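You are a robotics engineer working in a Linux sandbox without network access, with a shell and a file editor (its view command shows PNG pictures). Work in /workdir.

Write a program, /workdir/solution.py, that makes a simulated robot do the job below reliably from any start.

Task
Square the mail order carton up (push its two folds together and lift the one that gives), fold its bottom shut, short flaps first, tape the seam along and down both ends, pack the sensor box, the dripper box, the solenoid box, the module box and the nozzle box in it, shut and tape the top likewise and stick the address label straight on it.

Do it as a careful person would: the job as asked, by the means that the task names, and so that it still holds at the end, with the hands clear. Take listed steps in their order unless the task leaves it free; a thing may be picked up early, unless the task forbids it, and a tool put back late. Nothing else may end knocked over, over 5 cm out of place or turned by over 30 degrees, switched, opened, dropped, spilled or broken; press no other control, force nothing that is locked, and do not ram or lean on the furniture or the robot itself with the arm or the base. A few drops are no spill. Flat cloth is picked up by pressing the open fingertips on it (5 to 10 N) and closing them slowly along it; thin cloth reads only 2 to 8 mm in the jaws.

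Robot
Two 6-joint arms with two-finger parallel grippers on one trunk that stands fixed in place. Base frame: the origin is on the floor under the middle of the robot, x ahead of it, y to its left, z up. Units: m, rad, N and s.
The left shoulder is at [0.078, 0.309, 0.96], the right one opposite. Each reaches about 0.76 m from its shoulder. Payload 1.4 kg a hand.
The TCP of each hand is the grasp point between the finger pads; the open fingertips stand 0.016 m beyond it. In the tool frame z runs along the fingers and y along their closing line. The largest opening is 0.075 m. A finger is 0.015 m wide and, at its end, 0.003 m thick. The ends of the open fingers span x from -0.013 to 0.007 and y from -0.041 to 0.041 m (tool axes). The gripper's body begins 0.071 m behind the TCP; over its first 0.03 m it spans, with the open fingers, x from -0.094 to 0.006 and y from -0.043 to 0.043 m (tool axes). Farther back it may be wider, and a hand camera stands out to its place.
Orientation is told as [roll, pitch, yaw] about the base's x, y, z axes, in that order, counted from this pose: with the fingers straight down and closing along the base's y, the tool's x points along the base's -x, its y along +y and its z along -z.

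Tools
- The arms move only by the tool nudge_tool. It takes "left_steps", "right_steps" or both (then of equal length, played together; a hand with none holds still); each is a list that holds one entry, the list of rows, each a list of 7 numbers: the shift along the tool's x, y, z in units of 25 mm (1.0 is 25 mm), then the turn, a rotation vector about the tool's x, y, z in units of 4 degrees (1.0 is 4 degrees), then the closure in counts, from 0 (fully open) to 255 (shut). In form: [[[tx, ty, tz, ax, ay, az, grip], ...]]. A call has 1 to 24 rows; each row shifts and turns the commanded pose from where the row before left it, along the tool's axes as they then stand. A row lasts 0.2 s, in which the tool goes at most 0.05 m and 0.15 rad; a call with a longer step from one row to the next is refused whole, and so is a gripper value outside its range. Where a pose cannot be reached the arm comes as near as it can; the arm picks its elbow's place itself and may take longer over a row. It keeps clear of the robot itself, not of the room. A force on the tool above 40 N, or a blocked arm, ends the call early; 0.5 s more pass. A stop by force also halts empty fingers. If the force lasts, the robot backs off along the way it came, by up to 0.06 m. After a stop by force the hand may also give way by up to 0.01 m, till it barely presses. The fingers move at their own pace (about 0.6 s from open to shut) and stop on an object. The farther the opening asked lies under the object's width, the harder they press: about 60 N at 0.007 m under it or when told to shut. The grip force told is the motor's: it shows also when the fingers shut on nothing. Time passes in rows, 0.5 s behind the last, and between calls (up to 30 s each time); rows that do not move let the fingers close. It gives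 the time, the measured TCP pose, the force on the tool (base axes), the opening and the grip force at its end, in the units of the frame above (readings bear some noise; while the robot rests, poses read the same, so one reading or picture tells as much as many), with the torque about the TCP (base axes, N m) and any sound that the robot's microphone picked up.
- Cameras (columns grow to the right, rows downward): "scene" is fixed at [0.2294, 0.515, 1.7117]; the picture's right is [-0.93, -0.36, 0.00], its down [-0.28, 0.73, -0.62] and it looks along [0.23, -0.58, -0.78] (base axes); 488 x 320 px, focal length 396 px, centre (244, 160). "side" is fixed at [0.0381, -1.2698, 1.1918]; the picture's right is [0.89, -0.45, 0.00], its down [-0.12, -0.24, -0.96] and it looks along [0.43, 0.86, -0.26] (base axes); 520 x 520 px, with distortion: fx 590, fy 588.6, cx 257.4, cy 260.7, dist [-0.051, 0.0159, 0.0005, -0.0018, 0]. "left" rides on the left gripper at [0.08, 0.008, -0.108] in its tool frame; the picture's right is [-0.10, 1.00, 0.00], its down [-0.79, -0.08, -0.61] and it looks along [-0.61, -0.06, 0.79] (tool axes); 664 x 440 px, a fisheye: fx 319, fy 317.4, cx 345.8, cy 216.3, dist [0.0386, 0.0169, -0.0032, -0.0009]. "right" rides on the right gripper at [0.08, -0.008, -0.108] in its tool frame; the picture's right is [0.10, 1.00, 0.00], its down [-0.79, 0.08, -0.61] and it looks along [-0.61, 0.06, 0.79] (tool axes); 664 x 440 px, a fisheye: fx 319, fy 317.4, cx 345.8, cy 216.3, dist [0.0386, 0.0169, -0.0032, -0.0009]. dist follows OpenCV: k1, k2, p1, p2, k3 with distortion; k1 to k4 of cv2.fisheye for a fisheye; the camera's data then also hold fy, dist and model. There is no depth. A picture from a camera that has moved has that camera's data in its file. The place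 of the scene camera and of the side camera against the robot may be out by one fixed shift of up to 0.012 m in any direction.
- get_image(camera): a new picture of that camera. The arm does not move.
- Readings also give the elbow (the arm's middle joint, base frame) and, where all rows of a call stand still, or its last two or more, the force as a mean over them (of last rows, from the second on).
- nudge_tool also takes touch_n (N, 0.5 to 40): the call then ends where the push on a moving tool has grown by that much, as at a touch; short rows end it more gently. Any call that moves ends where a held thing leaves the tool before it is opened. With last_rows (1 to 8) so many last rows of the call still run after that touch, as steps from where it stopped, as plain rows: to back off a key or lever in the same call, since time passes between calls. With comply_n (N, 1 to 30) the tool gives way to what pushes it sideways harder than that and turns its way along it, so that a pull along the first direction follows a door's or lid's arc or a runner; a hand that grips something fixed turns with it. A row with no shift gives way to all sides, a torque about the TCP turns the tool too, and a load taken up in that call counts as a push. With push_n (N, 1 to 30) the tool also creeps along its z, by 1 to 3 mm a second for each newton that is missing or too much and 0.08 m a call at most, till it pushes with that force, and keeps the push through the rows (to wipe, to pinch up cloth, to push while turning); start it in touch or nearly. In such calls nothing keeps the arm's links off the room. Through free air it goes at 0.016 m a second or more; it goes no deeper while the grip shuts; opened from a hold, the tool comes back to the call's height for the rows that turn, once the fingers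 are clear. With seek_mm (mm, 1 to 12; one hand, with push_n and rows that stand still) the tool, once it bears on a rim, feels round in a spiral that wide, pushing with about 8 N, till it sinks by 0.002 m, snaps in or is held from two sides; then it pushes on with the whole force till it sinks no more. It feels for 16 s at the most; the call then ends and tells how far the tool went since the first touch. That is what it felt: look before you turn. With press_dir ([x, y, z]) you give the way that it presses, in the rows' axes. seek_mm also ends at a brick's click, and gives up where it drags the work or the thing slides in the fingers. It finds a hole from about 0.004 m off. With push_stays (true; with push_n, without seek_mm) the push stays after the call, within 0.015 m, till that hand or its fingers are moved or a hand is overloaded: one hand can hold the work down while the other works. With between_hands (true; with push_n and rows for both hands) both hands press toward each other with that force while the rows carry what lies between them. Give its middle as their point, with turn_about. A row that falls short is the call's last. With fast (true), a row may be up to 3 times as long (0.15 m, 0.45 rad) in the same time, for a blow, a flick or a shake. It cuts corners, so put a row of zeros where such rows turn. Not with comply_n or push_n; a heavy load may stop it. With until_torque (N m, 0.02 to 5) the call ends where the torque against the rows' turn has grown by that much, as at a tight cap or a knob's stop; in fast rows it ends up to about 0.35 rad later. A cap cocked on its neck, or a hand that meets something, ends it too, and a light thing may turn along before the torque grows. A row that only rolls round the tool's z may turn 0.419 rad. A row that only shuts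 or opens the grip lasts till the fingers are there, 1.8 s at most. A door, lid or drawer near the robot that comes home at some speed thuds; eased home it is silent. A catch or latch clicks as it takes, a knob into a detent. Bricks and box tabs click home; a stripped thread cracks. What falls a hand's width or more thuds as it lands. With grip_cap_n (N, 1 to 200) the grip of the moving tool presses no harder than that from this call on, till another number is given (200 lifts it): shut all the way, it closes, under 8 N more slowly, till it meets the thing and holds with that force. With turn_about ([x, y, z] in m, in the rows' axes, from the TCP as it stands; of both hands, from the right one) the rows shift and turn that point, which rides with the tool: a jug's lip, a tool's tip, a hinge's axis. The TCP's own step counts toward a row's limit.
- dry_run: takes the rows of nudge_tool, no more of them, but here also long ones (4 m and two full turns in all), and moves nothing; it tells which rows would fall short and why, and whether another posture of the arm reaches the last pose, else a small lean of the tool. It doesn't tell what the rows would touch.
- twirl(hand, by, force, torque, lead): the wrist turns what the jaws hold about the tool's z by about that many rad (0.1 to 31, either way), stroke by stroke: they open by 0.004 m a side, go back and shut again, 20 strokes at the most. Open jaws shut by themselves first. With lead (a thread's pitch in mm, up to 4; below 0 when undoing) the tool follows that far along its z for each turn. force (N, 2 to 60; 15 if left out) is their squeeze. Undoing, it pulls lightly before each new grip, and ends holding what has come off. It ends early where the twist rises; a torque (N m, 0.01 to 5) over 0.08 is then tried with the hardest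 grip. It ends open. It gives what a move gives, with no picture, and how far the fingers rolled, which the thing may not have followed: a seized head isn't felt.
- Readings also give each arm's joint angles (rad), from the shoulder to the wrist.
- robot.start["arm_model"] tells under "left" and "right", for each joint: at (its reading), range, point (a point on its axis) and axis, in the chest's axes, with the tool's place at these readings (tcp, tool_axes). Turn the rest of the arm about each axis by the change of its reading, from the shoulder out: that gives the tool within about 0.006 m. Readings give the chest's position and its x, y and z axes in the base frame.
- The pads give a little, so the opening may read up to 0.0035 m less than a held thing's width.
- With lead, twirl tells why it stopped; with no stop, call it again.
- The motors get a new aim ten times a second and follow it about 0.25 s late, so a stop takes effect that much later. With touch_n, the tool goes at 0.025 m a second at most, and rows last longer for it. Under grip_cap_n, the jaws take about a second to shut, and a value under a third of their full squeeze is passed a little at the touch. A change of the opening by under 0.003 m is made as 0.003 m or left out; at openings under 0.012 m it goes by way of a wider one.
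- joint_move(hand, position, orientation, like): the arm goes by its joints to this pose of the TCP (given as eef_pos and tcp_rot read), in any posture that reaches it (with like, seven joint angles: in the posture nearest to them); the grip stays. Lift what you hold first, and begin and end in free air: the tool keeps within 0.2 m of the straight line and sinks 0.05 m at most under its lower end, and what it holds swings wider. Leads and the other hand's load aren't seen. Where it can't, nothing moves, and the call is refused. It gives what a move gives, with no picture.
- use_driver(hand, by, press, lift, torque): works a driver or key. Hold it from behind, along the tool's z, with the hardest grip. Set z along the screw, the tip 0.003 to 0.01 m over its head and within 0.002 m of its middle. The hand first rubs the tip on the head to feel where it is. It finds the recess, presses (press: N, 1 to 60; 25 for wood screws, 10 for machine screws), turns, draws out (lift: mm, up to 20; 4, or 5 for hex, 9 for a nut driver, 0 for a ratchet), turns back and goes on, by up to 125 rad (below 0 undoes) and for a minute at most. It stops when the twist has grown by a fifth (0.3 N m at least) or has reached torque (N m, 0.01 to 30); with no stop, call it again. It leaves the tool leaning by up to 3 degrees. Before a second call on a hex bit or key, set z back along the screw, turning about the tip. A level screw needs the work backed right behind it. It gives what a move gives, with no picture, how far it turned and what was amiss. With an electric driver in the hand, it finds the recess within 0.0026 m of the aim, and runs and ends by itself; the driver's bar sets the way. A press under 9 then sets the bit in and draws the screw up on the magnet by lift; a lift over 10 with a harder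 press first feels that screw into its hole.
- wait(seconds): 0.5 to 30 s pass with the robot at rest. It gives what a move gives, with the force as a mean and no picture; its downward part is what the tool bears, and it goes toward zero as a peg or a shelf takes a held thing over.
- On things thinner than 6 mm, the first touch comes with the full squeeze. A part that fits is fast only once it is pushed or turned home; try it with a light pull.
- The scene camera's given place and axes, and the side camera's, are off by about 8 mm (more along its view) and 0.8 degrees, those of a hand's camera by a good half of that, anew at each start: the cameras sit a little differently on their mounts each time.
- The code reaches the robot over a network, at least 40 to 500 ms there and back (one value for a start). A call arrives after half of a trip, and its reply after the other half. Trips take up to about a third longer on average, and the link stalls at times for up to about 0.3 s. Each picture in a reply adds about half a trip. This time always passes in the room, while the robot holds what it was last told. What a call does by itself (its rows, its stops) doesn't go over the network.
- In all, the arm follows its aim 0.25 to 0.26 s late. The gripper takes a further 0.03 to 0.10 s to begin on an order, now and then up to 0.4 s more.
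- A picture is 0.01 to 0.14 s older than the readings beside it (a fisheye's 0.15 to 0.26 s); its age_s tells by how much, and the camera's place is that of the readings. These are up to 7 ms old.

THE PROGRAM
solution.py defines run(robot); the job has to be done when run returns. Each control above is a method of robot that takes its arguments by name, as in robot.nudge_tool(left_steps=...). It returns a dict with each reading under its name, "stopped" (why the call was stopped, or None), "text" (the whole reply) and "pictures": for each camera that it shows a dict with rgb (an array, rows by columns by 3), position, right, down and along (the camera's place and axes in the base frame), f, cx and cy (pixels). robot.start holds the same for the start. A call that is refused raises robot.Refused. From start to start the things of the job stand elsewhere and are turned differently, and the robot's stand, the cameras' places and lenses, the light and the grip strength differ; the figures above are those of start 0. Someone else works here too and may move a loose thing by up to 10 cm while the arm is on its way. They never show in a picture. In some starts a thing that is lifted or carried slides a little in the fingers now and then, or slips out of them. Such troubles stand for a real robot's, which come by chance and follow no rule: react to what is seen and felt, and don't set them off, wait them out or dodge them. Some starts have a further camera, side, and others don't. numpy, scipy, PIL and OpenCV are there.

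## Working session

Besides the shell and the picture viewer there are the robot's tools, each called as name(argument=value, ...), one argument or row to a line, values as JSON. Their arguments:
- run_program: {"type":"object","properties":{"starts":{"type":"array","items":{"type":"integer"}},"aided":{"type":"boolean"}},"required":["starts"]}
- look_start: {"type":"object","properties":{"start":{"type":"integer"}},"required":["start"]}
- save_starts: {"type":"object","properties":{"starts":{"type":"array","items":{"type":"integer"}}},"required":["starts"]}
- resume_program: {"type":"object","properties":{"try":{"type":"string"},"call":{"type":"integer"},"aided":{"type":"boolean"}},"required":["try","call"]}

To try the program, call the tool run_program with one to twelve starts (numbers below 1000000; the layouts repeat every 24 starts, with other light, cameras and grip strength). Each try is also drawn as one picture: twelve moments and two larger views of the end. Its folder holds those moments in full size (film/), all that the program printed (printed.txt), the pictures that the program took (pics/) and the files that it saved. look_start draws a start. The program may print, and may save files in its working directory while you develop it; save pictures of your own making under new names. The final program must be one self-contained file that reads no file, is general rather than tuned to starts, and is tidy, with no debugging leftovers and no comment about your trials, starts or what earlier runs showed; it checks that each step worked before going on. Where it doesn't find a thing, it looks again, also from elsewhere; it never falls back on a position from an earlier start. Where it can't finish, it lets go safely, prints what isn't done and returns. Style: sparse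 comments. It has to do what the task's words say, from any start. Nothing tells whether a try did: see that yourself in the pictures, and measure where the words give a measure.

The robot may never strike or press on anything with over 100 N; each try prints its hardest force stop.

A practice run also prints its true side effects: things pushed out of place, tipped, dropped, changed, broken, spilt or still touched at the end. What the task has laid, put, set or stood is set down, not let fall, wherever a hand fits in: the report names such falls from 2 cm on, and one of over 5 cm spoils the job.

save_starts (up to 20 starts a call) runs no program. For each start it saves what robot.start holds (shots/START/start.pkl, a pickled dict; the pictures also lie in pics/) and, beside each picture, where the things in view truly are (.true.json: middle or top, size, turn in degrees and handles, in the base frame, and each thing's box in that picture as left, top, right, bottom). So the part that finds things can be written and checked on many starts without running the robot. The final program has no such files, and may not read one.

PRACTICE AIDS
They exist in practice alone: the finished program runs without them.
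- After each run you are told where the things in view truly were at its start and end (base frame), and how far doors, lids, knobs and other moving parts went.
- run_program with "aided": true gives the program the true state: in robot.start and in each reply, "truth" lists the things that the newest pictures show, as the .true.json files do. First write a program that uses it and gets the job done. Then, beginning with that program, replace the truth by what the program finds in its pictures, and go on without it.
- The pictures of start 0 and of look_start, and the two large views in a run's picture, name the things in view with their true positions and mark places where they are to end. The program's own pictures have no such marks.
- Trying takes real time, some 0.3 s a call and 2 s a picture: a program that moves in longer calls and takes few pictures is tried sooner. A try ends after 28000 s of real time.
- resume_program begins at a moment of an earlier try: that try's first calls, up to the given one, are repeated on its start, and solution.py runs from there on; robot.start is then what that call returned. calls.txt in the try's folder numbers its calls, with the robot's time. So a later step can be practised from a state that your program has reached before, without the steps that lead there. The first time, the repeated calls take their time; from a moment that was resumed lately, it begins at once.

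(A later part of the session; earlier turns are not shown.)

View /workdir/tmp/m1.png

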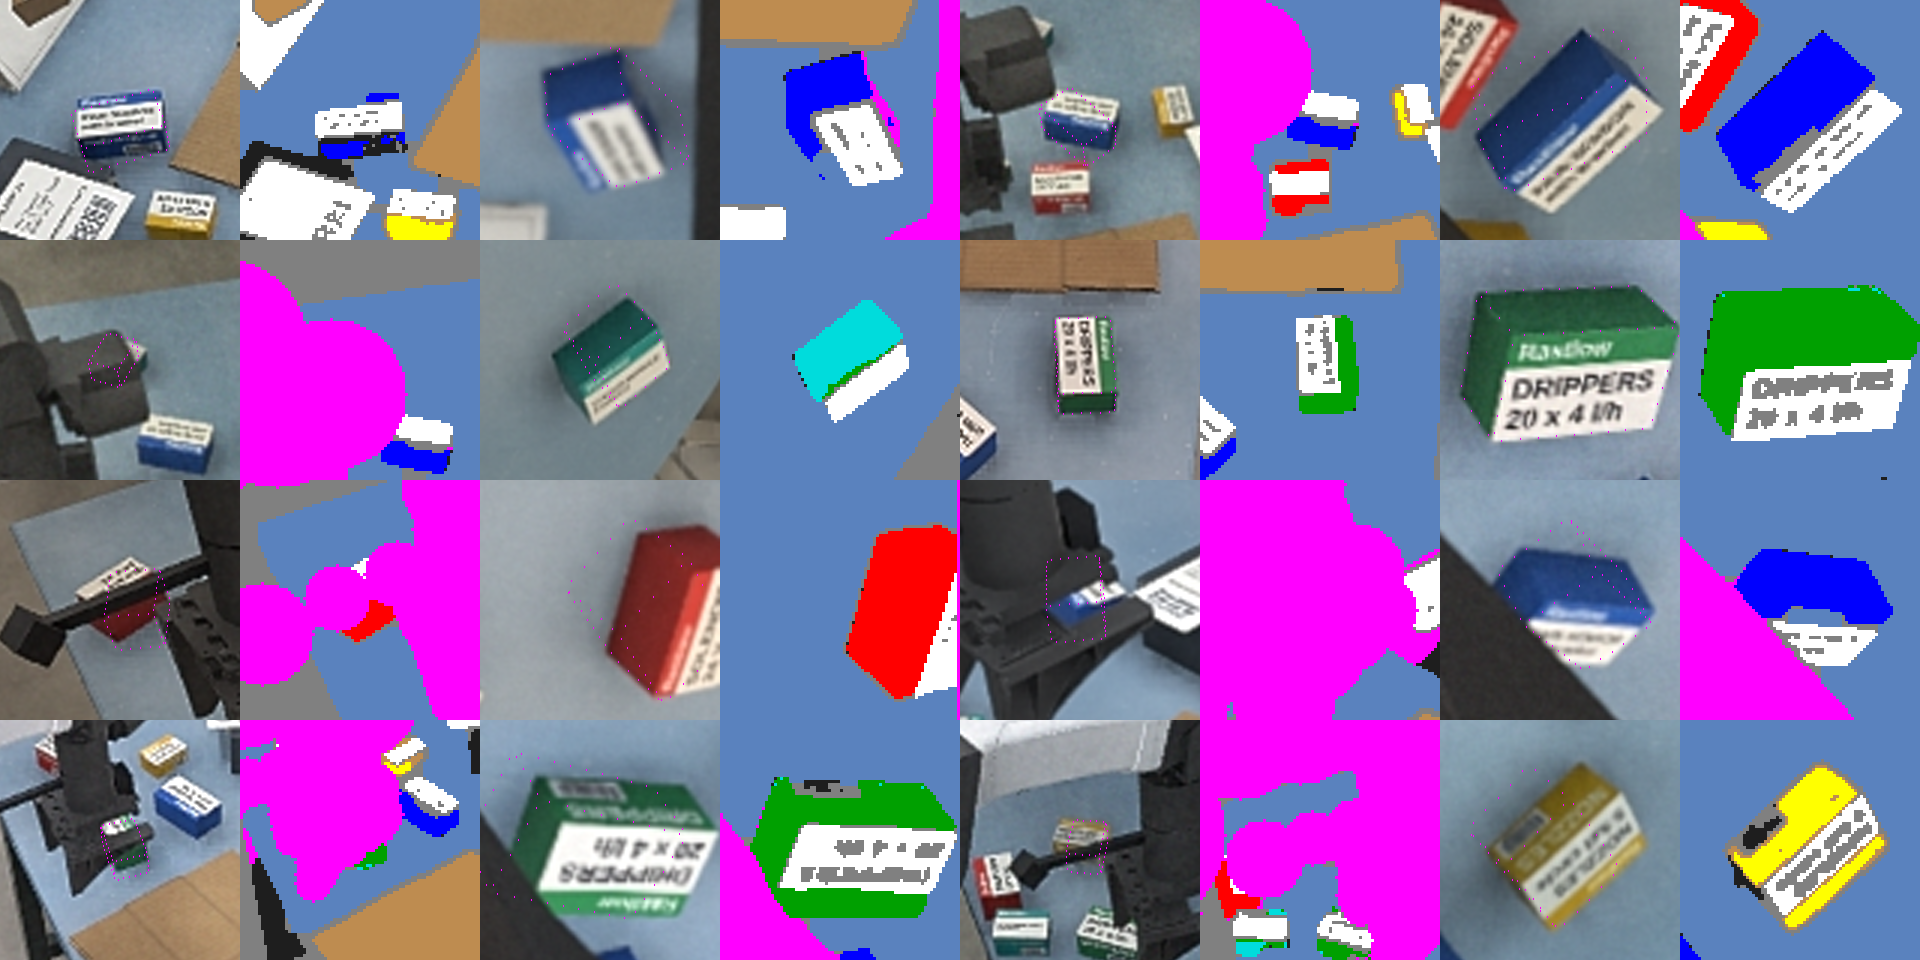

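```bash
cd /workdir && wc src/*.py
```

```text
    48    321   2729 src/aid.py
   358   2326  18354 src/arm.py
    91    256   1751 src/base.py
    52    291   2349 src/cam.py
    69    417   2798 src/carton.py
    85    424   4536 src/dev.py
   188   1227  10325 src/eyes.py
   813   5658  44770 src/job.py
    68    471   2737 src/kin.py
   236   1813  13609 src/see.py
  2008  13204 103958 total
```

```bash
cd /workdir && cat src/base.py src/kin.py src/cam.py src/carton.py src/arm.py
```

```text
import itertools
import math

import cv2
import numpy as np
from scipy.optimize import least_squares
from scipy.spatial.transform import Rotation as Rot

D2R = math.pi / 180
EX, EY, EZ = np.eye(3)
DOWN = np.diag([-1.0, 1.0, -1.0])


class Failed(Exception):
    pass


def norm(v):
    return np.linalg.norm(v, axis=-1)


def unit(v):
    v = np.asarray(v, float)
    return v / norm(v)[..., None]


def rotv(v):
    return cv2.Rodrigues(np.asarray(v, float))[0]


def logr(R):
    return Rot.from_matrix(R).as_rotvec()


def turn(axis, angle):
    angle = np.asarray(angle, float)
    R = np.zeros(angle.shape + (3, 3))
    i, j = (axis + 1) % 3, (axis + 2) % 3
    R[..., axis, axis] = 1
    R[..., i, i] = R[..., j, j] = np.cos(angle)
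    R[..., j, i] = np.sin(angle)
    R[..., i, j] = -R[..., j, i]
    return R


def rx(a):
    return turn(0, a)


def ry(a):
    return turn(1, a)


def rz(a):
    return turn(2, a)


def pose(p, R=np.eye(3)):
    p = np.asarray(p, float)
    T = np.zeros(np.broadcast_shapes(p.shape[:-1], R.shape[:-2]) + (4, 4))
    T[..., :3, :3], T[..., :3, 3], T[..., 3, 3] = R, p, 1
    return T


def inv(T):
    R = np.swapaxes(T[..., :3, :3], -1, -2)
    return pose(-(R @ T[..., :3, 3:])[..., 0], R)


def apply(T, p):
    return np.asarray(p, float) @ T[:3, :3].T + T[:3, 3]


def small(x):
    return pose(x[:3], rotv(x[3:6]))


def between(A, B, t):
    return pose(A[:3, 3] + (B[:3, 3] - A[:3, 3]) * t, A[:3, :3] @ rotv(logr(A[:3, :3].T @ B[:3, :3]) * t))


def apart(A, B):
    return norm(A[:3, 3] - B[:3, 3]), norm(logr(A[:3, :3].T @ B[:3, :3]))


def wrap(a, period=2 * math.pi):
    return (a + period / 2) % period - period / 2


def grid(*axes):
    return np.array(list(itertools.product(*axes)), float).T


# ---------------------------------------------------------------- kinematics
SIDE = {"left": 1.0, "right": -1.0}
UPPER, FORE, FORE_UP, WRIST, HAND, HAND_OFF, TIP = 0.264, 0.245, 0.06, 0.074, 0.1663, 0.044, 0.016
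Q_LO = np.array([-2.5, -1.536, -1.30, -3.107, -1.536, -2.059])
Q_HI = np.array([2.5, 2.059, 1.484, -0.035, 1.536, 2.059])


def joints_of(hand, angles):
    a, s = angles, -SIDE[hand]
    return np.array([s * a[0], a[1], a[3] - math.pi / 2, a[4] - math.pi / 2, s * (a[5] - math.pi / 2), s * a[6]])


def chain(hand, q):
    """Points on the six joint axes, the axes, and the tool pose."""
    R0 = rz(q[..., 0])
    R1 = R0 @ ry(q[..., 1])
    R2 = R1 @ ry(q[..., 2])
    R3 = R2 @ ry(q[..., 3])
    R = R3 @ rx(-q[..., 4]) @ rz(-q[..., 5]) @ DOWN
    p0 = np.array([0.06, 0.3 * SIDE[hand], 0.96]) + 0 * R0[..., 0]
    p1 = p0 + 0.02 * R0[..., 0]
    p2 = p1 + UPPER * R1[..., 2]
    p3 = p2 + FORE * R2[..., 0] + FORE_UP * R2[..., 2]
    p4 = p3 - WRIST * R3[..., 2]
    n = R0[..., 1]
    return (np.stack([p0, p1, p2, p3, p4, p4], -2), np.stack([R0[..., 2], n, n, n, -R3[..., 0], R[..., 2]], -2),
            pose(p4 + HAND * R[..., 2] + HAND_OFF * R[..., 0], R))


def fk(hand, q):
    return chain(hand, q)[2]


def ik(hand, T):
    """Joint angles for a tool pose, and how much farther the arm could stretch."""
    R = T[..., :3, :3]
    w = T[..., :3, 3] - HAND * R[..., 2] - HAND_OFF * R[..., 0] - [0.06, 0.3 * SIDE[hand], 0.96]
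    q0 = np.arctan2(w[..., 1], w[..., 0])
    M = rz(-q0) @ R @ DOWN
    tilt = wrap(np.arctan2(M[..., 0, 2], M[..., 2, 2]) + 1) - 1
    q4 = np.arcsin(np.clip(M[..., 1, 2], -1, 1))
    q5 = -np.arctan2(M[..., 1, 0], M[..., 1, 1])
    r = np.hypot(w[..., 0], w[..., 1]) - 0.02 + WRIST * np.sin(tilt)
    z = w[..., 2] + WRIST * np.cos(tilt)
    fore, d = math.hypot(FORE, FORE_UP), np.hypot(r, z)
    bend = np.arccos(np.clip((d * d - UPPER ** 2 - fore ** 2) / (2 * UPPER * fore), -1, 1))
    q1 = np.arctan2(r, z) - np.arctan2(fore * np.sin(bend), UPPER + fore * np.cos(bend))
    q2 = bend - math.atan2(FORE, FORE_UP)
    return np.stack([q0, q1, q2, tilt - q1 - q2, q4, q5], -1), UPPER + fore - d


def frame(z, x=None, y=None):
    """Tool axes with the fingers along z and the x (or y) axis as near as can be to the given one."""
    z = unit(z)
    y = unit(np.cross(z, x if y is None else np.cross(y, z)))
    z = z + 0 * y
    return np.stack([np.cross(y, z), y, z], -1)


def aimed(heading, lean, roll=0.0):
    """Tool axes that lean from straight down toward a heading, rolled from the camera's being underneath."""
    return rz(heading) @ ry(-np.asarray(lean, float)) @ DOWN @ rz(roll)


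def tip_pose(tip, R):
    return pose(np.asarray(tip, float) - TIP * R[..., 2], R)


# ---------------------------------------------------------------- cameras
class View:
    """One picture with its camera model; T is the camera's pose (x right, y down, z along)."""

    def __init__(self, pic):
        self.rgb = pic["rgb"]
        self.size = np.array(self.rgb.shape[1::-1])
        self.f = np.array([pic["f"], pic.get("fy", pic["f"])], float)
        self.c = np.array([pic["cx"], pic["cy"]], float)
        self.model = pic.get("model")
        self.dist = np.array(pic.get("dist", [0] * 5), float)
        u, _, vt = np.linalg.svd(np.array([pic["right"], pic["down"], pic["along"]], float).T)
        self.T = pose(pic["position"], u @ vt)

    def _bend(self, th):
        k, t2 = self.dist, th * th
        return th * (1 + t2 * (k[0] + t2 * (k[1] + t2 * (k[2] + t2 * k[3]))))

    def project(self, pts, T=None):
        T = self.T if T is None else T
        p = (np.asarray(pts, float) - T[:3, 3]) @ T[:3, :3]
        if self.model == "fisheye":
            r = np.hypot(p[..., 0], p[..., 1]) + 1e-12
            xy = p[..., :2] * (self._bend(np.minimum(np.arctan2(r, p[..., 2]), 1.7)) / r)[..., None]
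        else:
            xy = p[..., :2] / np.maximum(p[..., 2:], 1e-3)
            r2 = np.minimum((xy ** 2).sum(-1, keepdims=True), 2.0)
            xy = xy * (1 + r2 * (self.dist[0] + r2 * self.dist[1]))
        return xy * self.f + self.c

    def rays(self, uv):
        xy = (np.asarray(uv, float) - self.c) / self.f
        if self.model == "fisheye":
            rd = np.linalg.norm(xy, axis=-1, keepdims=True) + 1e-12
            th = rd.copy()
            for _ in range(8):
                th = th * rd / self._bend(th)
            d = np.concatenate([xy / rd * np.sin(th), np.cos(th)], -1)
        else:
            und = xy
            for _ in range(5):
                r2 = (und ** 2).sum(-1, keepdims=True)
                und = xy / (1 + r2 * (self.dist[0] + r2 * self.dist[1]))
            d = np.concatenate([und, np.ones_like(und[..., :1])], -1)
            d /= np.linalg.norm(d, axis=-1, keepdims=True)
        return d @ self.T[:3, :3].T

    def sample(self, img, uv):
        uv = np.asarray(uv, np.float32).reshape(-1, uv.shape[-2], 2) if uv.size else np.zeros((1, 1, 2), np.float32)
        return cv2.remap(img, uv[..., 0], uv[..., 1], cv2.INTER_LINEAR, borderMode=cv2.BORDER_REPLICATE)


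# ---------------------------------------------------------------- the carton's shape
TABLE = 0.74
LONG, WIDE, CARD = 0.24, 0.17, 0.0035
HIGH_LONG, HIGH_SHORT, FLAP, SLOT = 0.0505, 0.047, 0.0865, 0.002
WALLS = ("front", "right", "back", "left")


def wall_frames(shear):
    """Wall frames in the carton's frame: x from bottom to top, z inward, origin on the card's mid-plane."""
    c, s = math.cos(shear), math.sin(shear)
    corners = np.array([[0, LONG / 2, 0], [0, -LONG / 2, 0], [0, -LONG / 2 - WIDE * c, WIDE * s],
                        [0, LONG / 2 - WIDE * c, WIDE * s]]) + [0, 0, CARD / 2]
    frames = []
    for i, turn in enumerate((0, -shear, math.pi, math.pi - shear)):
        R = rx(turn)
        frames.append(pose((corners[i] + corners[(i + 1) % 4]) / 2 - R[:, 2] * CARD / 2, R))
    return frames


def carton_plates(T, shear, bottom, top):
    """Poses and half sizes of the four walls, the four bottom flaps and the four top flaps."""
    poses, halves = [None] * 12, [None] * 12
    for i, W in enumerate(wall_frames(shear)):
        W = T @ W
        high, half = (HIGH_SHORT, WIDE / 2) if i % 2 else (HIGH_LONG, LONG / 2)
        poses[i], halves[i] = W, (high, half, CARD / 2)
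        for k, end, angle in ((4, -1, bottom[i]), (8, 1, top[i])):
            R = ry(-end * angle)
            poses[k + i] = W @ pose(np.array([end * high, 0, 0]) + end * FLAP / 2 * R[:, 0], R)
            halves[k + i] = (FLAP / 2, half - SLOT, CARD / 2)
    return np.array(poses), np.array(halves)


class Carton:
    """Its frame lies in the front wall: x runs from bottom to top, y along the seams, z toward the back wall."""

    def __init__(self, T, shear=2 * D2R, flaps=np.zeros((2, 4))):
        self.T, self.shear, self.flaps = T, shear, np.array(flaps, float)

    def but(self, **changes):
        return Carton(**{"T": self.T, "shear": self.shear, "flaps": self.flaps, **changes})

    def plates(self):
        return carton_plates(self.T, self.shear, *self.flaps)

    def boxes(self, without=()):
        return [box for i, box in enumerate(zip(*self.plates())) if i not in without]

    @property
    def middle(self):
        return self.T @ pose([0, -WIDE / 2 * math.cos(self.shear), CARD / 2 + WIDE / 2 * math.sin(self.shear)])

    def folded(self, end, walls, angle):
        flaps = self.flaps.copy()
        flaps[end, list(walls)] = angle
        return self.but(flaps=flaps)

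    def on_flap(self, end, wall, radius, along=0.0, off=0.0):
        """A point on the outer face of a flap, counted from its crease."""
        return apply(self.plates()[0][4 + 4 * end + wall], [(2 * end - 1) * (radius - FLAP / 2), along, -CARD / 2 - off])

    @property
    def upper(self):
        return int(self.T[2, 0] > 0)

    def moved(self, M):
        self.T = M @ self.T


# ---------------------------------------------------------------- arms
LEADS = np.array([[0.0] * 6, [0.006, 0.025, 0.017, 0.022, 0.018, 0.016], [-0.006, -0.028, -0.027, -0.023, -0.018, -0.016]])
FINE = np.array([0.0015, 0.0015, 0.002, 0.003, 0.004, 0.006])
STIFF = np.array([80.0, 80.0, 80.0, 10.0, 10.0, 10.0])
# calibration: joint zeros, camera mount, sag per N m, gear play, arm mount
CAL_MEAN = np.r_[np.zeros(12), 0, 0.0004, 0.0004, 0.008, 0.012, 0, -0.003, -0.001, -0.0006, -0.0013, -0.0017, -0.0015,
                 0, 0, -0.003, -0.002, -0.015, 0]
CAL_SIGMA = np.r_[0.008, 0.02, 0.025, 0.05, 0.035, 0.06, [0.003] * 3, [0.005] * 3, 1e-4, 0.0008, 0.001, 0.002, 0.003,
                  1e-4, [0.0007] * 6, [0.012] * 2, 0.005, 0.004, 0.008, 0.002]
# spheres (x, y, z, radius) that fill a finger, counted from its pad, and the rest of the hand
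FINGER = np.array([[0, 0.002, 0.012, 0.004], [-0.003, 0.003, -0.002, 0.007], [-0.008, 0.006, -0.02, 0.011],
                   [-0.014, 0.008, -0.037, 0.014], [-0.009, 0.011, -0.055, 0.014], [-0.036, 0.008, -0.052, 0.015],
                   [-0.06, 0.006, -0.058, 0.012], [-0.084, 0.004, -0.061, 0.010]])
FINGER_HULL = np.array([[x, y * w, -0.074] for x, w in ((0.005, 0.024), (-0.094, 0.01)) for y in (-1, 1)])
PALM = np.array([[x, y, -0.083, 0.02] for x in (-0.012, -0.044, -0.076) for y in (-0.026, 0.026)]
                + [[-0.044, 0, z, 0.033] for z in (-0.11, -0.14, -0.172)]
                + [[0.01, 0, -0.13, 0.01], [0.045, 0, -0.128, 0.01], [0.088, 0, -0.122, 0.02]])
TRUNK = [(pose([0.045, 0, 0.865]), np.array([0.13, 0.425, 0.045])), (pose([-0.04, 0, 1.3]), np.array([0.05, 0.05, 0.45]))]


def camera_mount(hand):
    s = SIDE[hand]
    along = unit([-0.609, -0.0595 * s, 0.791])
    return pose([0.0797, 0.0083 * s, -0.108], frame(along, x=[-0.0975 * s, 0.9952, 0.0005]))


def load_torques(points, axes, at, force):
    return (np.cross(axes, at[..., None, :] - points) * force).sum(-1)


def weight_torques(hand, q, load=None):
    """Joint torques from the arm's own weight and from a held load (mass, place in the tool's frame)."""
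    pts, axes, T = chain(hand, q)
    p1, p2, p3, p4 = np.moveaxis(pts, -2, 0)[1:5]
    parts = [(1, (p1 + p2) / 2, 1.0), (2, p2 * 0.55 + p3 * 0.45, 1.0), (3, (p3 + p4) / 2, 0.45), (4, p4, 0.4),
             (5, p4 + T[..., :3, 2] * 0.07, 0.65)]
    if load:
        parts.append((5, T[..., :3, 3] + T[..., :3, :3] @ load[1], load[0]))
    return sum(load_torques(pts, axes, p, -9.81 * m * EZ) * (np.arange(6) <= j) for j, p, m in parts)


def arm_mount(hand, cal):
    base = pose([0.06, 0.3 * SIDE[hand], 0.92])
    return base @ small(cal[24:30]) @ inv(base)


def true_pose(hand, cal, q, tau, play):
    return arm_mount(hand, cal) @ fk(hand, q + cal[:6] + cal[12:18] * tau + cal[18:24] * play)


class Arm:
    def __init__(self, hand):
        self.hand, self.side = hand, SIDE[hand]
        self.base = np.array([0.06, 0.3 * self.side, 0.96])
        self.cal = CAL_MEAN.copy()
        self.grip, self.gap = 0.0, 0.075
        self.load = self.push = self.held = None
        self.point = TIP * EZ
        self.q = self.q_cmd = self.goal = None
        self.play, self.way = np.zeros(6), np.zeros(6, int)
        self.leads = LEADS.copy()
        self.force = np.zeros(3)

    def read(self, reply):
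        q = joints_of(self.hand, reply[self.hand + "_joint angles"])
        if self.q is not None:
            self.play = np.clip(self.play + (q - self.q) / 0.004, -1, 1)
        self.q = q
        self.gap = reply[self.hand + "_finger_gap"]
        self.force = np.array(reply[self.hand + "_contact_force"])

    def state(self):
        return self.q, weight_torques(self.hand, self.q, self.load) + self.push_torques(self.q), self.play

    def push_torques(self, q):
        if self.push is None:
            return 0.0
        pts, axes, T = chain(self.hand, q)
        return load_torques(pts, axes, T[..., :3, 3] + T[..., :3, :3] @ self.point, -self.push)

    def at(self, q):
        return true_pose(self.hand, self.cal, q, weight_torques(self.hand, q, self.load), 0.0)

    @property
    def T(self):
        return true_pose(self.hand, self.cal, *self.state())

    @property
    def tip(self):
        return apply(self.T, TIP * EZ)

    @property
    def mount(self):
        return camera_mount(self.hand) @ small(self.cal[6:12])

    def heading(self, p):
        return math.atan2(p[1] - self.base[1], p[0] - self.base[0])

    def solve(self, T):
        """Joint readings at which the tool truly has this pose, and their margin to the limits."""
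        q, stretch = ik(self.hand, inv(arm_mount(self.hand, self.cal)) @ T)
        q = q - self.cal[:6] - self.cal[12:18] * (weight_torques(self.hand, q, self.load) + self.push_torques(q))
        return q, np.minimum(np.minimum(q - Q_LO, Q_HI - q).min(-1), 8 * (stretch - 0.004))

    def body(self, q, gap=None):
        """Centres and radii of spheres that fill the arm and what it holds; the fingertips come first."""
        pts, axes, T = chain(self.hand, q + self.cal[:6])
        finger = FINGER + [0, (self.gap if gap is None else gap) / 2, 0, 0]
        local = [np.stack([finger, finger * [1, -1, 1, 1]], 1).reshape(-1, 4), PALM]
        local = np.vstack(local + ([] if self.held is None else [self.held]))
        p1, p2, p3, p4 = np.moveaxis(pts, -2, 0)[1:5]
        knee = p2 + FORE_UP * unit(np.cross(p3 - p2, axes[..., 1, :]))
        links = [(p4 - 0.062 * axes[..., 4, :], 0.042), (p3, 0.046), (p2, 0.056), (knee, 0.046)]
        links += [(p3 + (knee - p3) * t, 0.032) for t in (0.2, 0.4, 0.6, 0.8)]
        links += [(p1 + (p2 - p1) * t, 0.045) for t in (0.25, 0.5, 0.75)]
        centres = np.concatenate([local[:, :3] @ np.swapaxes(T[..., :3, :3], -1, -2) + T[..., None, :3, 3],
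                                  np.stack([p for p, _ in links], -2)], -2)
        return apply(arm_mount(self.hand, self.cal), centres), np.r_[local[:, 3], [r for _, r in links]]

    def commands(self, qs):
        """Motor aims that lead the wanted joint path by the friction's lag and by the give under load and push."""
        qs = np.array(qs)
        give = (weight_torques(self.hand, qs, self.load) - weight_torques(self.hand, qs) + self.push_torques(qs)) / STIFF
        leads, here = [], self.q
        for q in qs:
            moves = np.abs(q - here) > FINE
            self.way = np.where(moves, np.sign(q - here), self.way).astype(int)
            here = np.where(moves, q, here)
            leads.append(self.leads[self.way, np.arange(6)])
        self.wanted = qs[-1]
        return np.clip(qs + leads - give, Q_LO + 0.005, Q_HI - 0.005)

    def learn(self, gain):
        """Corrects the leads by what a move through free air has left over."""
        self.leads[self.way, np.arange(6)] += gain * np.clip(self.wanted - self.q, -0.02, 0.02)
        self.leads = np.clip(self.leads, LEADS - 0.025, LEADS + 0.025)

    @property
    def miss(self):
        return norm(apply(self.T, self.point) - apply(self.goal, self.point))


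def closure(gap):
    return float(np.clip(255 * (1 - gap / 0.075), 0, 255))


def between_joints(a, b, t):
    return a + (b - a) * t


def box_distance(points, boxes):
    """Signed distance from points to the nearest of the boxes, given as pairs of pose and half sizes."""
    best = np.full(points.shape[:-1], 1.0)
    for T, half in boxes:
        d = np.abs((points - T[:3, 3]) @ T[:3, :3]) - half
        best = np.minimum(best, norm(np.maximum(d, 0)) + np.minimum(d.max(-1), 0))
    return best


class Robot:
    """Moves both arms along paths of true tool poses."""

    def __init__(self, link):
        self.link = link
        self.left, self.right = Arm("left"), Arm("right")
        self.arms = (self.left, self.right)
        self.rng = np.random.default_rng(0)
        self.read(link.start)

    def other(self, arm):
        return self.right if arm is self.left else self.left

    def read(self, reply):
        for arm in self.arms:
            arm.read(reply)
        return reply

    def sync(self, arm):
        T = fk(arm.hand, np.clip(arm.q, Q_LO + 0.01, Q_HI - 0.01))
        angles = Rot.from_matrix(T[:3, :3] @ DOWN).as_euler("xyz")
        self.read(self.link.joint_move(hand=arm.hand, position=T[:3, 3].tolist(), orientation=angles.tolist()))
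        arm.q_cmd, arm.goal = ik(arm.hand, T)[0], arm.T

    def play(self, paths, hold=1, grips=None):
        """Plays joint paths of equal length, one entry a row."""
        aims = {arm: np.vstack([arm.q_cmd, arm.commands(qs)]) for arm, qs in paths.items()}
        count = len(next(iter(aims.values())))
        parts = np.ones(count - 1)
        for arm, qs in aims.items():
            T = fk(arm.hand, qs)
            D = inv(T[:-1]) @ T[1:]
            parts = np.maximum(parts, np.ceil(np.maximum(norm(D[:, :3, 3]) / 0.044, norm(logr(D[:, :3, :3])) / 0.13)))
        at = np.r_[np.concatenate([i + np.arange(n) / n for i, n in enumerate(parts)]), [count - 1] * (hold + 1)]
        rows = {}
        for arm, qs in aims.items():
            aims[arm] = np.array([np.interp(at, np.arange(count), joint) for joint in qs.T]).T
            T = fk(arm.hand, aims[arm])
            D = inv(T[:-1]) @ T[1:]
            rows[arm] = np.c_[D[:, :3, 3] / 0.025, logr(D[:, :3, :3]) / (4 * D2R), np.full(len(D), arm.grip)]
            if grips and arm in grips:
                rows[arm][-hold - 2:, 6] = arm.grip = closure(grips[arm])
        for k in range(0, len(at) - 1, 24):
            reply = self.read(self.link.nudge_tool(**{a.hand + "_steps": [rows[a][k:k + 24].tolist()] for a in rows}))
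            for arm in rows:
                arm.q_cmd = aims[arm][k + 1:k + 25][-1]
            if reply["stopped"] or "short" in reply["text"]:
                print("stopped:", reply["stopped"], [l[:200] for l in reply["text"].split("\n") if "short" in l])
                for arm in rows:
                    self.sync(arm)
                raise Failed("a move was stopped")

    def follow(self, ways, speed=0.12, hold=1, grips=None):
        """Moves through tool poses on straight lines; two hands go through their lists in step."""
        ways = {arm: [arm.goal, *np.reshape(w, (-1, 4, 4))] for arm, w in ways.items()}
        poses = {arm: [] for arm in ways}
        for i in range(1, max(len(w) for w in ways.values())):
            legs = {arm: (w[min(i, len(w)) - 1], w[min(i, len(w) - 1)]) for arm, w in ways.items()}
            n = max(1, *(math.ceil(max(d, a / 4) / speed / 0.2 - 0.1) for d, a in (apart(*g) for g in legs.values())))
            for arm, (A, B) in legs.items():
                poses[arm] += [between(A, B, (k + 1) / n) for k in range(n)]
        paths = {}
        for arm, w in poses.items():
            paths[arm], margin = arm.solve(np.array(w))
            if margin.min() < -0.2:
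                raise Failed("a pose is out of the %s arm's reach" % arm.hand)
            if margin.min() < 0: print('   reach', arm.hand, margin.min().round(2), paths[arm][margin.argmin()])  #dev
        for arm, w in ways.items():
            arm.goal = w[-1]
        return self.play(paths, hold, grips)

    def settle(self, *arms, hold=2):
        """Takes up what is left between the tools and their goals."""
        return self.play({arm: [arm.solve(arm.goal)[0]] for arm in arms}, hold)

    def refine(self, *arms, within=0.0015):
        """Brings tools that touch nothing close to their goals."""
        for _ in range(3):
            arms = [arm for arm in arms if arm.miss > within]
            if not arms:
                break
            for arm in arms:
                arm.learn(0.8)
            self.settle(*arms, hold=1)

    def jaws(self, gaps, **options):
        for arm, gap in gaps.items():
            arm.grip = closure(gap)
        self.read(self.link.nudge_tool(**{a.hand + "_steps": [[[0.0] * 6 + [a.grip]] * 2] for a in gaps}, **options))

    def clearance(self, arm, q, avoid, touch=(), gap=None, partner=True):
        """Room between the arm and the boxes to avoid, those that its fingertips may touch, and the other arm."""
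        centres, radii = arm.body(q, gap)
        room = (box_distance(centres, avoid) - radii).min(-1)
        if len(avoid):
            room = np.minimum(room, (box_distance(centres[..., :-3, :], TRUNK) - radii[:-3]).min(-1))
        room = np.minimum(room, (box_distance(centres[..., 4:, :], touch) - radii[4:]).min(-1) + 0.006)
        if partner is not False:
            other = self.other(arm)
            far, size = other.body(other.q if partner is True else partner)
            d = (centres ** 2).sum(-1)[..., None] + (far ** 2).sum(-1) - 2 * centres @ far.T
            room = np.minimum(room, (np.sqrt(np.maximum(d, 0)) - size - radii[:, None]).min((-1, -2)) - 0.01)
        return room

    def rate(self, arm, options, avoid, touch=(), gap=None, partner=True, keep=600, cost=0.0):
        """Scores rows of tool poses by their worst joint margin and room; 1 is ample, below 0 won't do."""
        q, margin = arm.solve(options)
        score = np.minimum(margin.min(-1) / 0.2, 1)
        best = np.argsort(cost - score)[:keep]
        best = best[score[best] > -0.5]
        room = np.full(len(score), -9.0)
        room[best] = self.clearance(arm, q[best], avoid, touch, gap, partner).min(-1) / 0.015
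        return np.where(score > -0.5, np.minimum(score, room), score - 9)

    def choose(self, arm, options, avoid, touch=(), gap=None, partner=True, cost=0.0, what="a move"):
        score = self.rate(arm, options, avoid, touch, gap, partner, cost=cost)
        k = np.argmax(score - cost - 10 * (score < -0.3))
        if score[k] < 0.6: print('   tight', what, arm.hand, score[k].round(2), arm.solve(options[k])[1].min().round(2))  #dev
        if score[k] < -0.3:
            raise Failed("the %s arm has no posture for %s" % (arm.hand, what))
        return k

    def thread(self, arm, options, avoid, touch, gap, partner=None, cost=0.0, what="a move"):
        """Picks one tool pose for each waypoint, so that all have room and each lies near the one before."""
        layers = []
        for k, poses in enumerate(options):
            score = self.rate(arm, poses[:, None], avoid[k], touch[k], gap, False if partner is None else partner[k], 900)
            price = np.broadcast_to(cost, options.shape[:2])[k] + 2 * (1 - score) ** 2
            best = np.argsort(price)[:400]
            q, total, back = arm.solve(poses[best])[0], price[best], None
            if layers:
                step = ((q[:, None] - layers[-1][1]) ** 2).sum(-1)
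                sums = layers[-1][2] + 2 * step + 4 * step ** 2
                total, back = total + sums.min(1), sums.argmin(1)
            layers.append((best, q, total, back, score[best]))
        i, way, worst = layers[-1][2].argmin(), [], 1.0
        for poses, (best, _, _, back, score) in zip(options[::-1], layers[::-1]):
            way.append(poses[best[i]])
            worst, i = min(worst, score[i]), i if back is None else back[i]
        if worst < 0.3: print('   tight', what, arm.hand, round(worst, 2))  #dev
        if worst < -0.4:
            raise Failed("the %s arm has no posture for %s" % (arm.hand, what))
        return np.array(way[::-1])

    def route(self, arm, end, avoid, gap):
        """Joint waypoints to the end that keep clear of things, from two trees grown toward each other."""
        ends = np.array([arm.q, end])
        own = self.clearance(arm, ends, avoid, gap=gap)

        def advance(a, b):
            qs = a + (b - a) * np.linspace(0, 1, 3 + int(np.abs(b - a).max() / 0.05))[:, None]
            near = np.abs(qs[:, None] - ends).max(-1)
            need = np.minimum(room, (np.minimum(own, room) - 0.003 + 0.04 * near).min(-1))
            blocked = np.flatnonzero(self.clearance(arm, qs, avoid, gap=gap) < need)
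            return (b, True) if not len(blocked) else (qs[max(0, blocked[0] - 2)], False)

        def extend(tree, q):
            parent = min(tree, key=lambda node: norm(node[-1] - q))
            q, arrived = advance(parent[-1], q)
            if arrived or norm(q - parent[-1]) > 0.05:
                tree.append(parent + [q])
                return tree[-1], arrived
            return parent, False

        for room in (0.025, 0.016, 0.009):
            if advance(*ends)[1]:
                return [end]
            trees = [[[q]] for q in ends]
            for i in range(300):
                side = i % 2
                q = between_joints(ends[side], ends[1 - side], self.rng.random() ** 2)
                q = q + self.rng.normal(size=6) * [0.3, 0.4, 0.4, 0.4, 0.3, 0.3] + [0, -0.3, 0, 0, 0, 0]
                first = extend(trees[side], np.clip(q, Q_LO + 0.1, Q_HI - 0.1))[0]
                second, met = extend(trees[1 - side], first[-1])
                if met:
                    path = (first + second[-2::-1])[::1 - 2 * side]
                    for _ in range(40):
                        (j, s), (k, t) = (divmod(x, 1) for x in np.sort(self.rng.random(2)) * (len(path) - 1))
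                        j, k = int(j), int(k)
                        a, b = between_joints(*path[j:j + 2], s), between_joints(*path[k:k + 2], t)
                        if k > j and advance(a, b)[1]:
                            path = path[:j + 1] + [a, b] + path[k + 1:]
                    return path[1:]
        raise Failed("the %s arm finds no free way" % arm.hand)

    def go(self, arm, T, avoid, gap=None, pace=0.13, hold=1):
        """Moves to a tool pose by the joints, round whatever is in the way."""
        end = np.clip(arm.solve(T)[0], Q_LO + 0.02, Q_HI - 0.02)
        path = np.array([arm.q] + self.route(arm, end, avoid, arm.gap))
        length = np.r_[0, np.cumsum(np.abs(np.diff(path, axis=0)).max(-1) + 1e-6)]
        at = np.linspace(0, length[-1], math.ceil(length[-1] / pace) + 1)[1:]
        arm.goal = T
        if getattr(self, 'trace', 0):  #dev
            fine = np.array([np.interp(np.linspace(0, length[-1], 200), length, joint) for joint in path.T]).T; room = self.clearance(arm, fine, avoid)  #dev
            print('   go', arm.hand, len(path), room[::20], room.min(), room.argmin()); self.see_carton('go%d' % self.link.n)  #dev
        return self.play({arm: np.array([np.interp(at, length, joint) for joint in path.T]).T}, hold,
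                         None if gap is None else {arm: gap})
```

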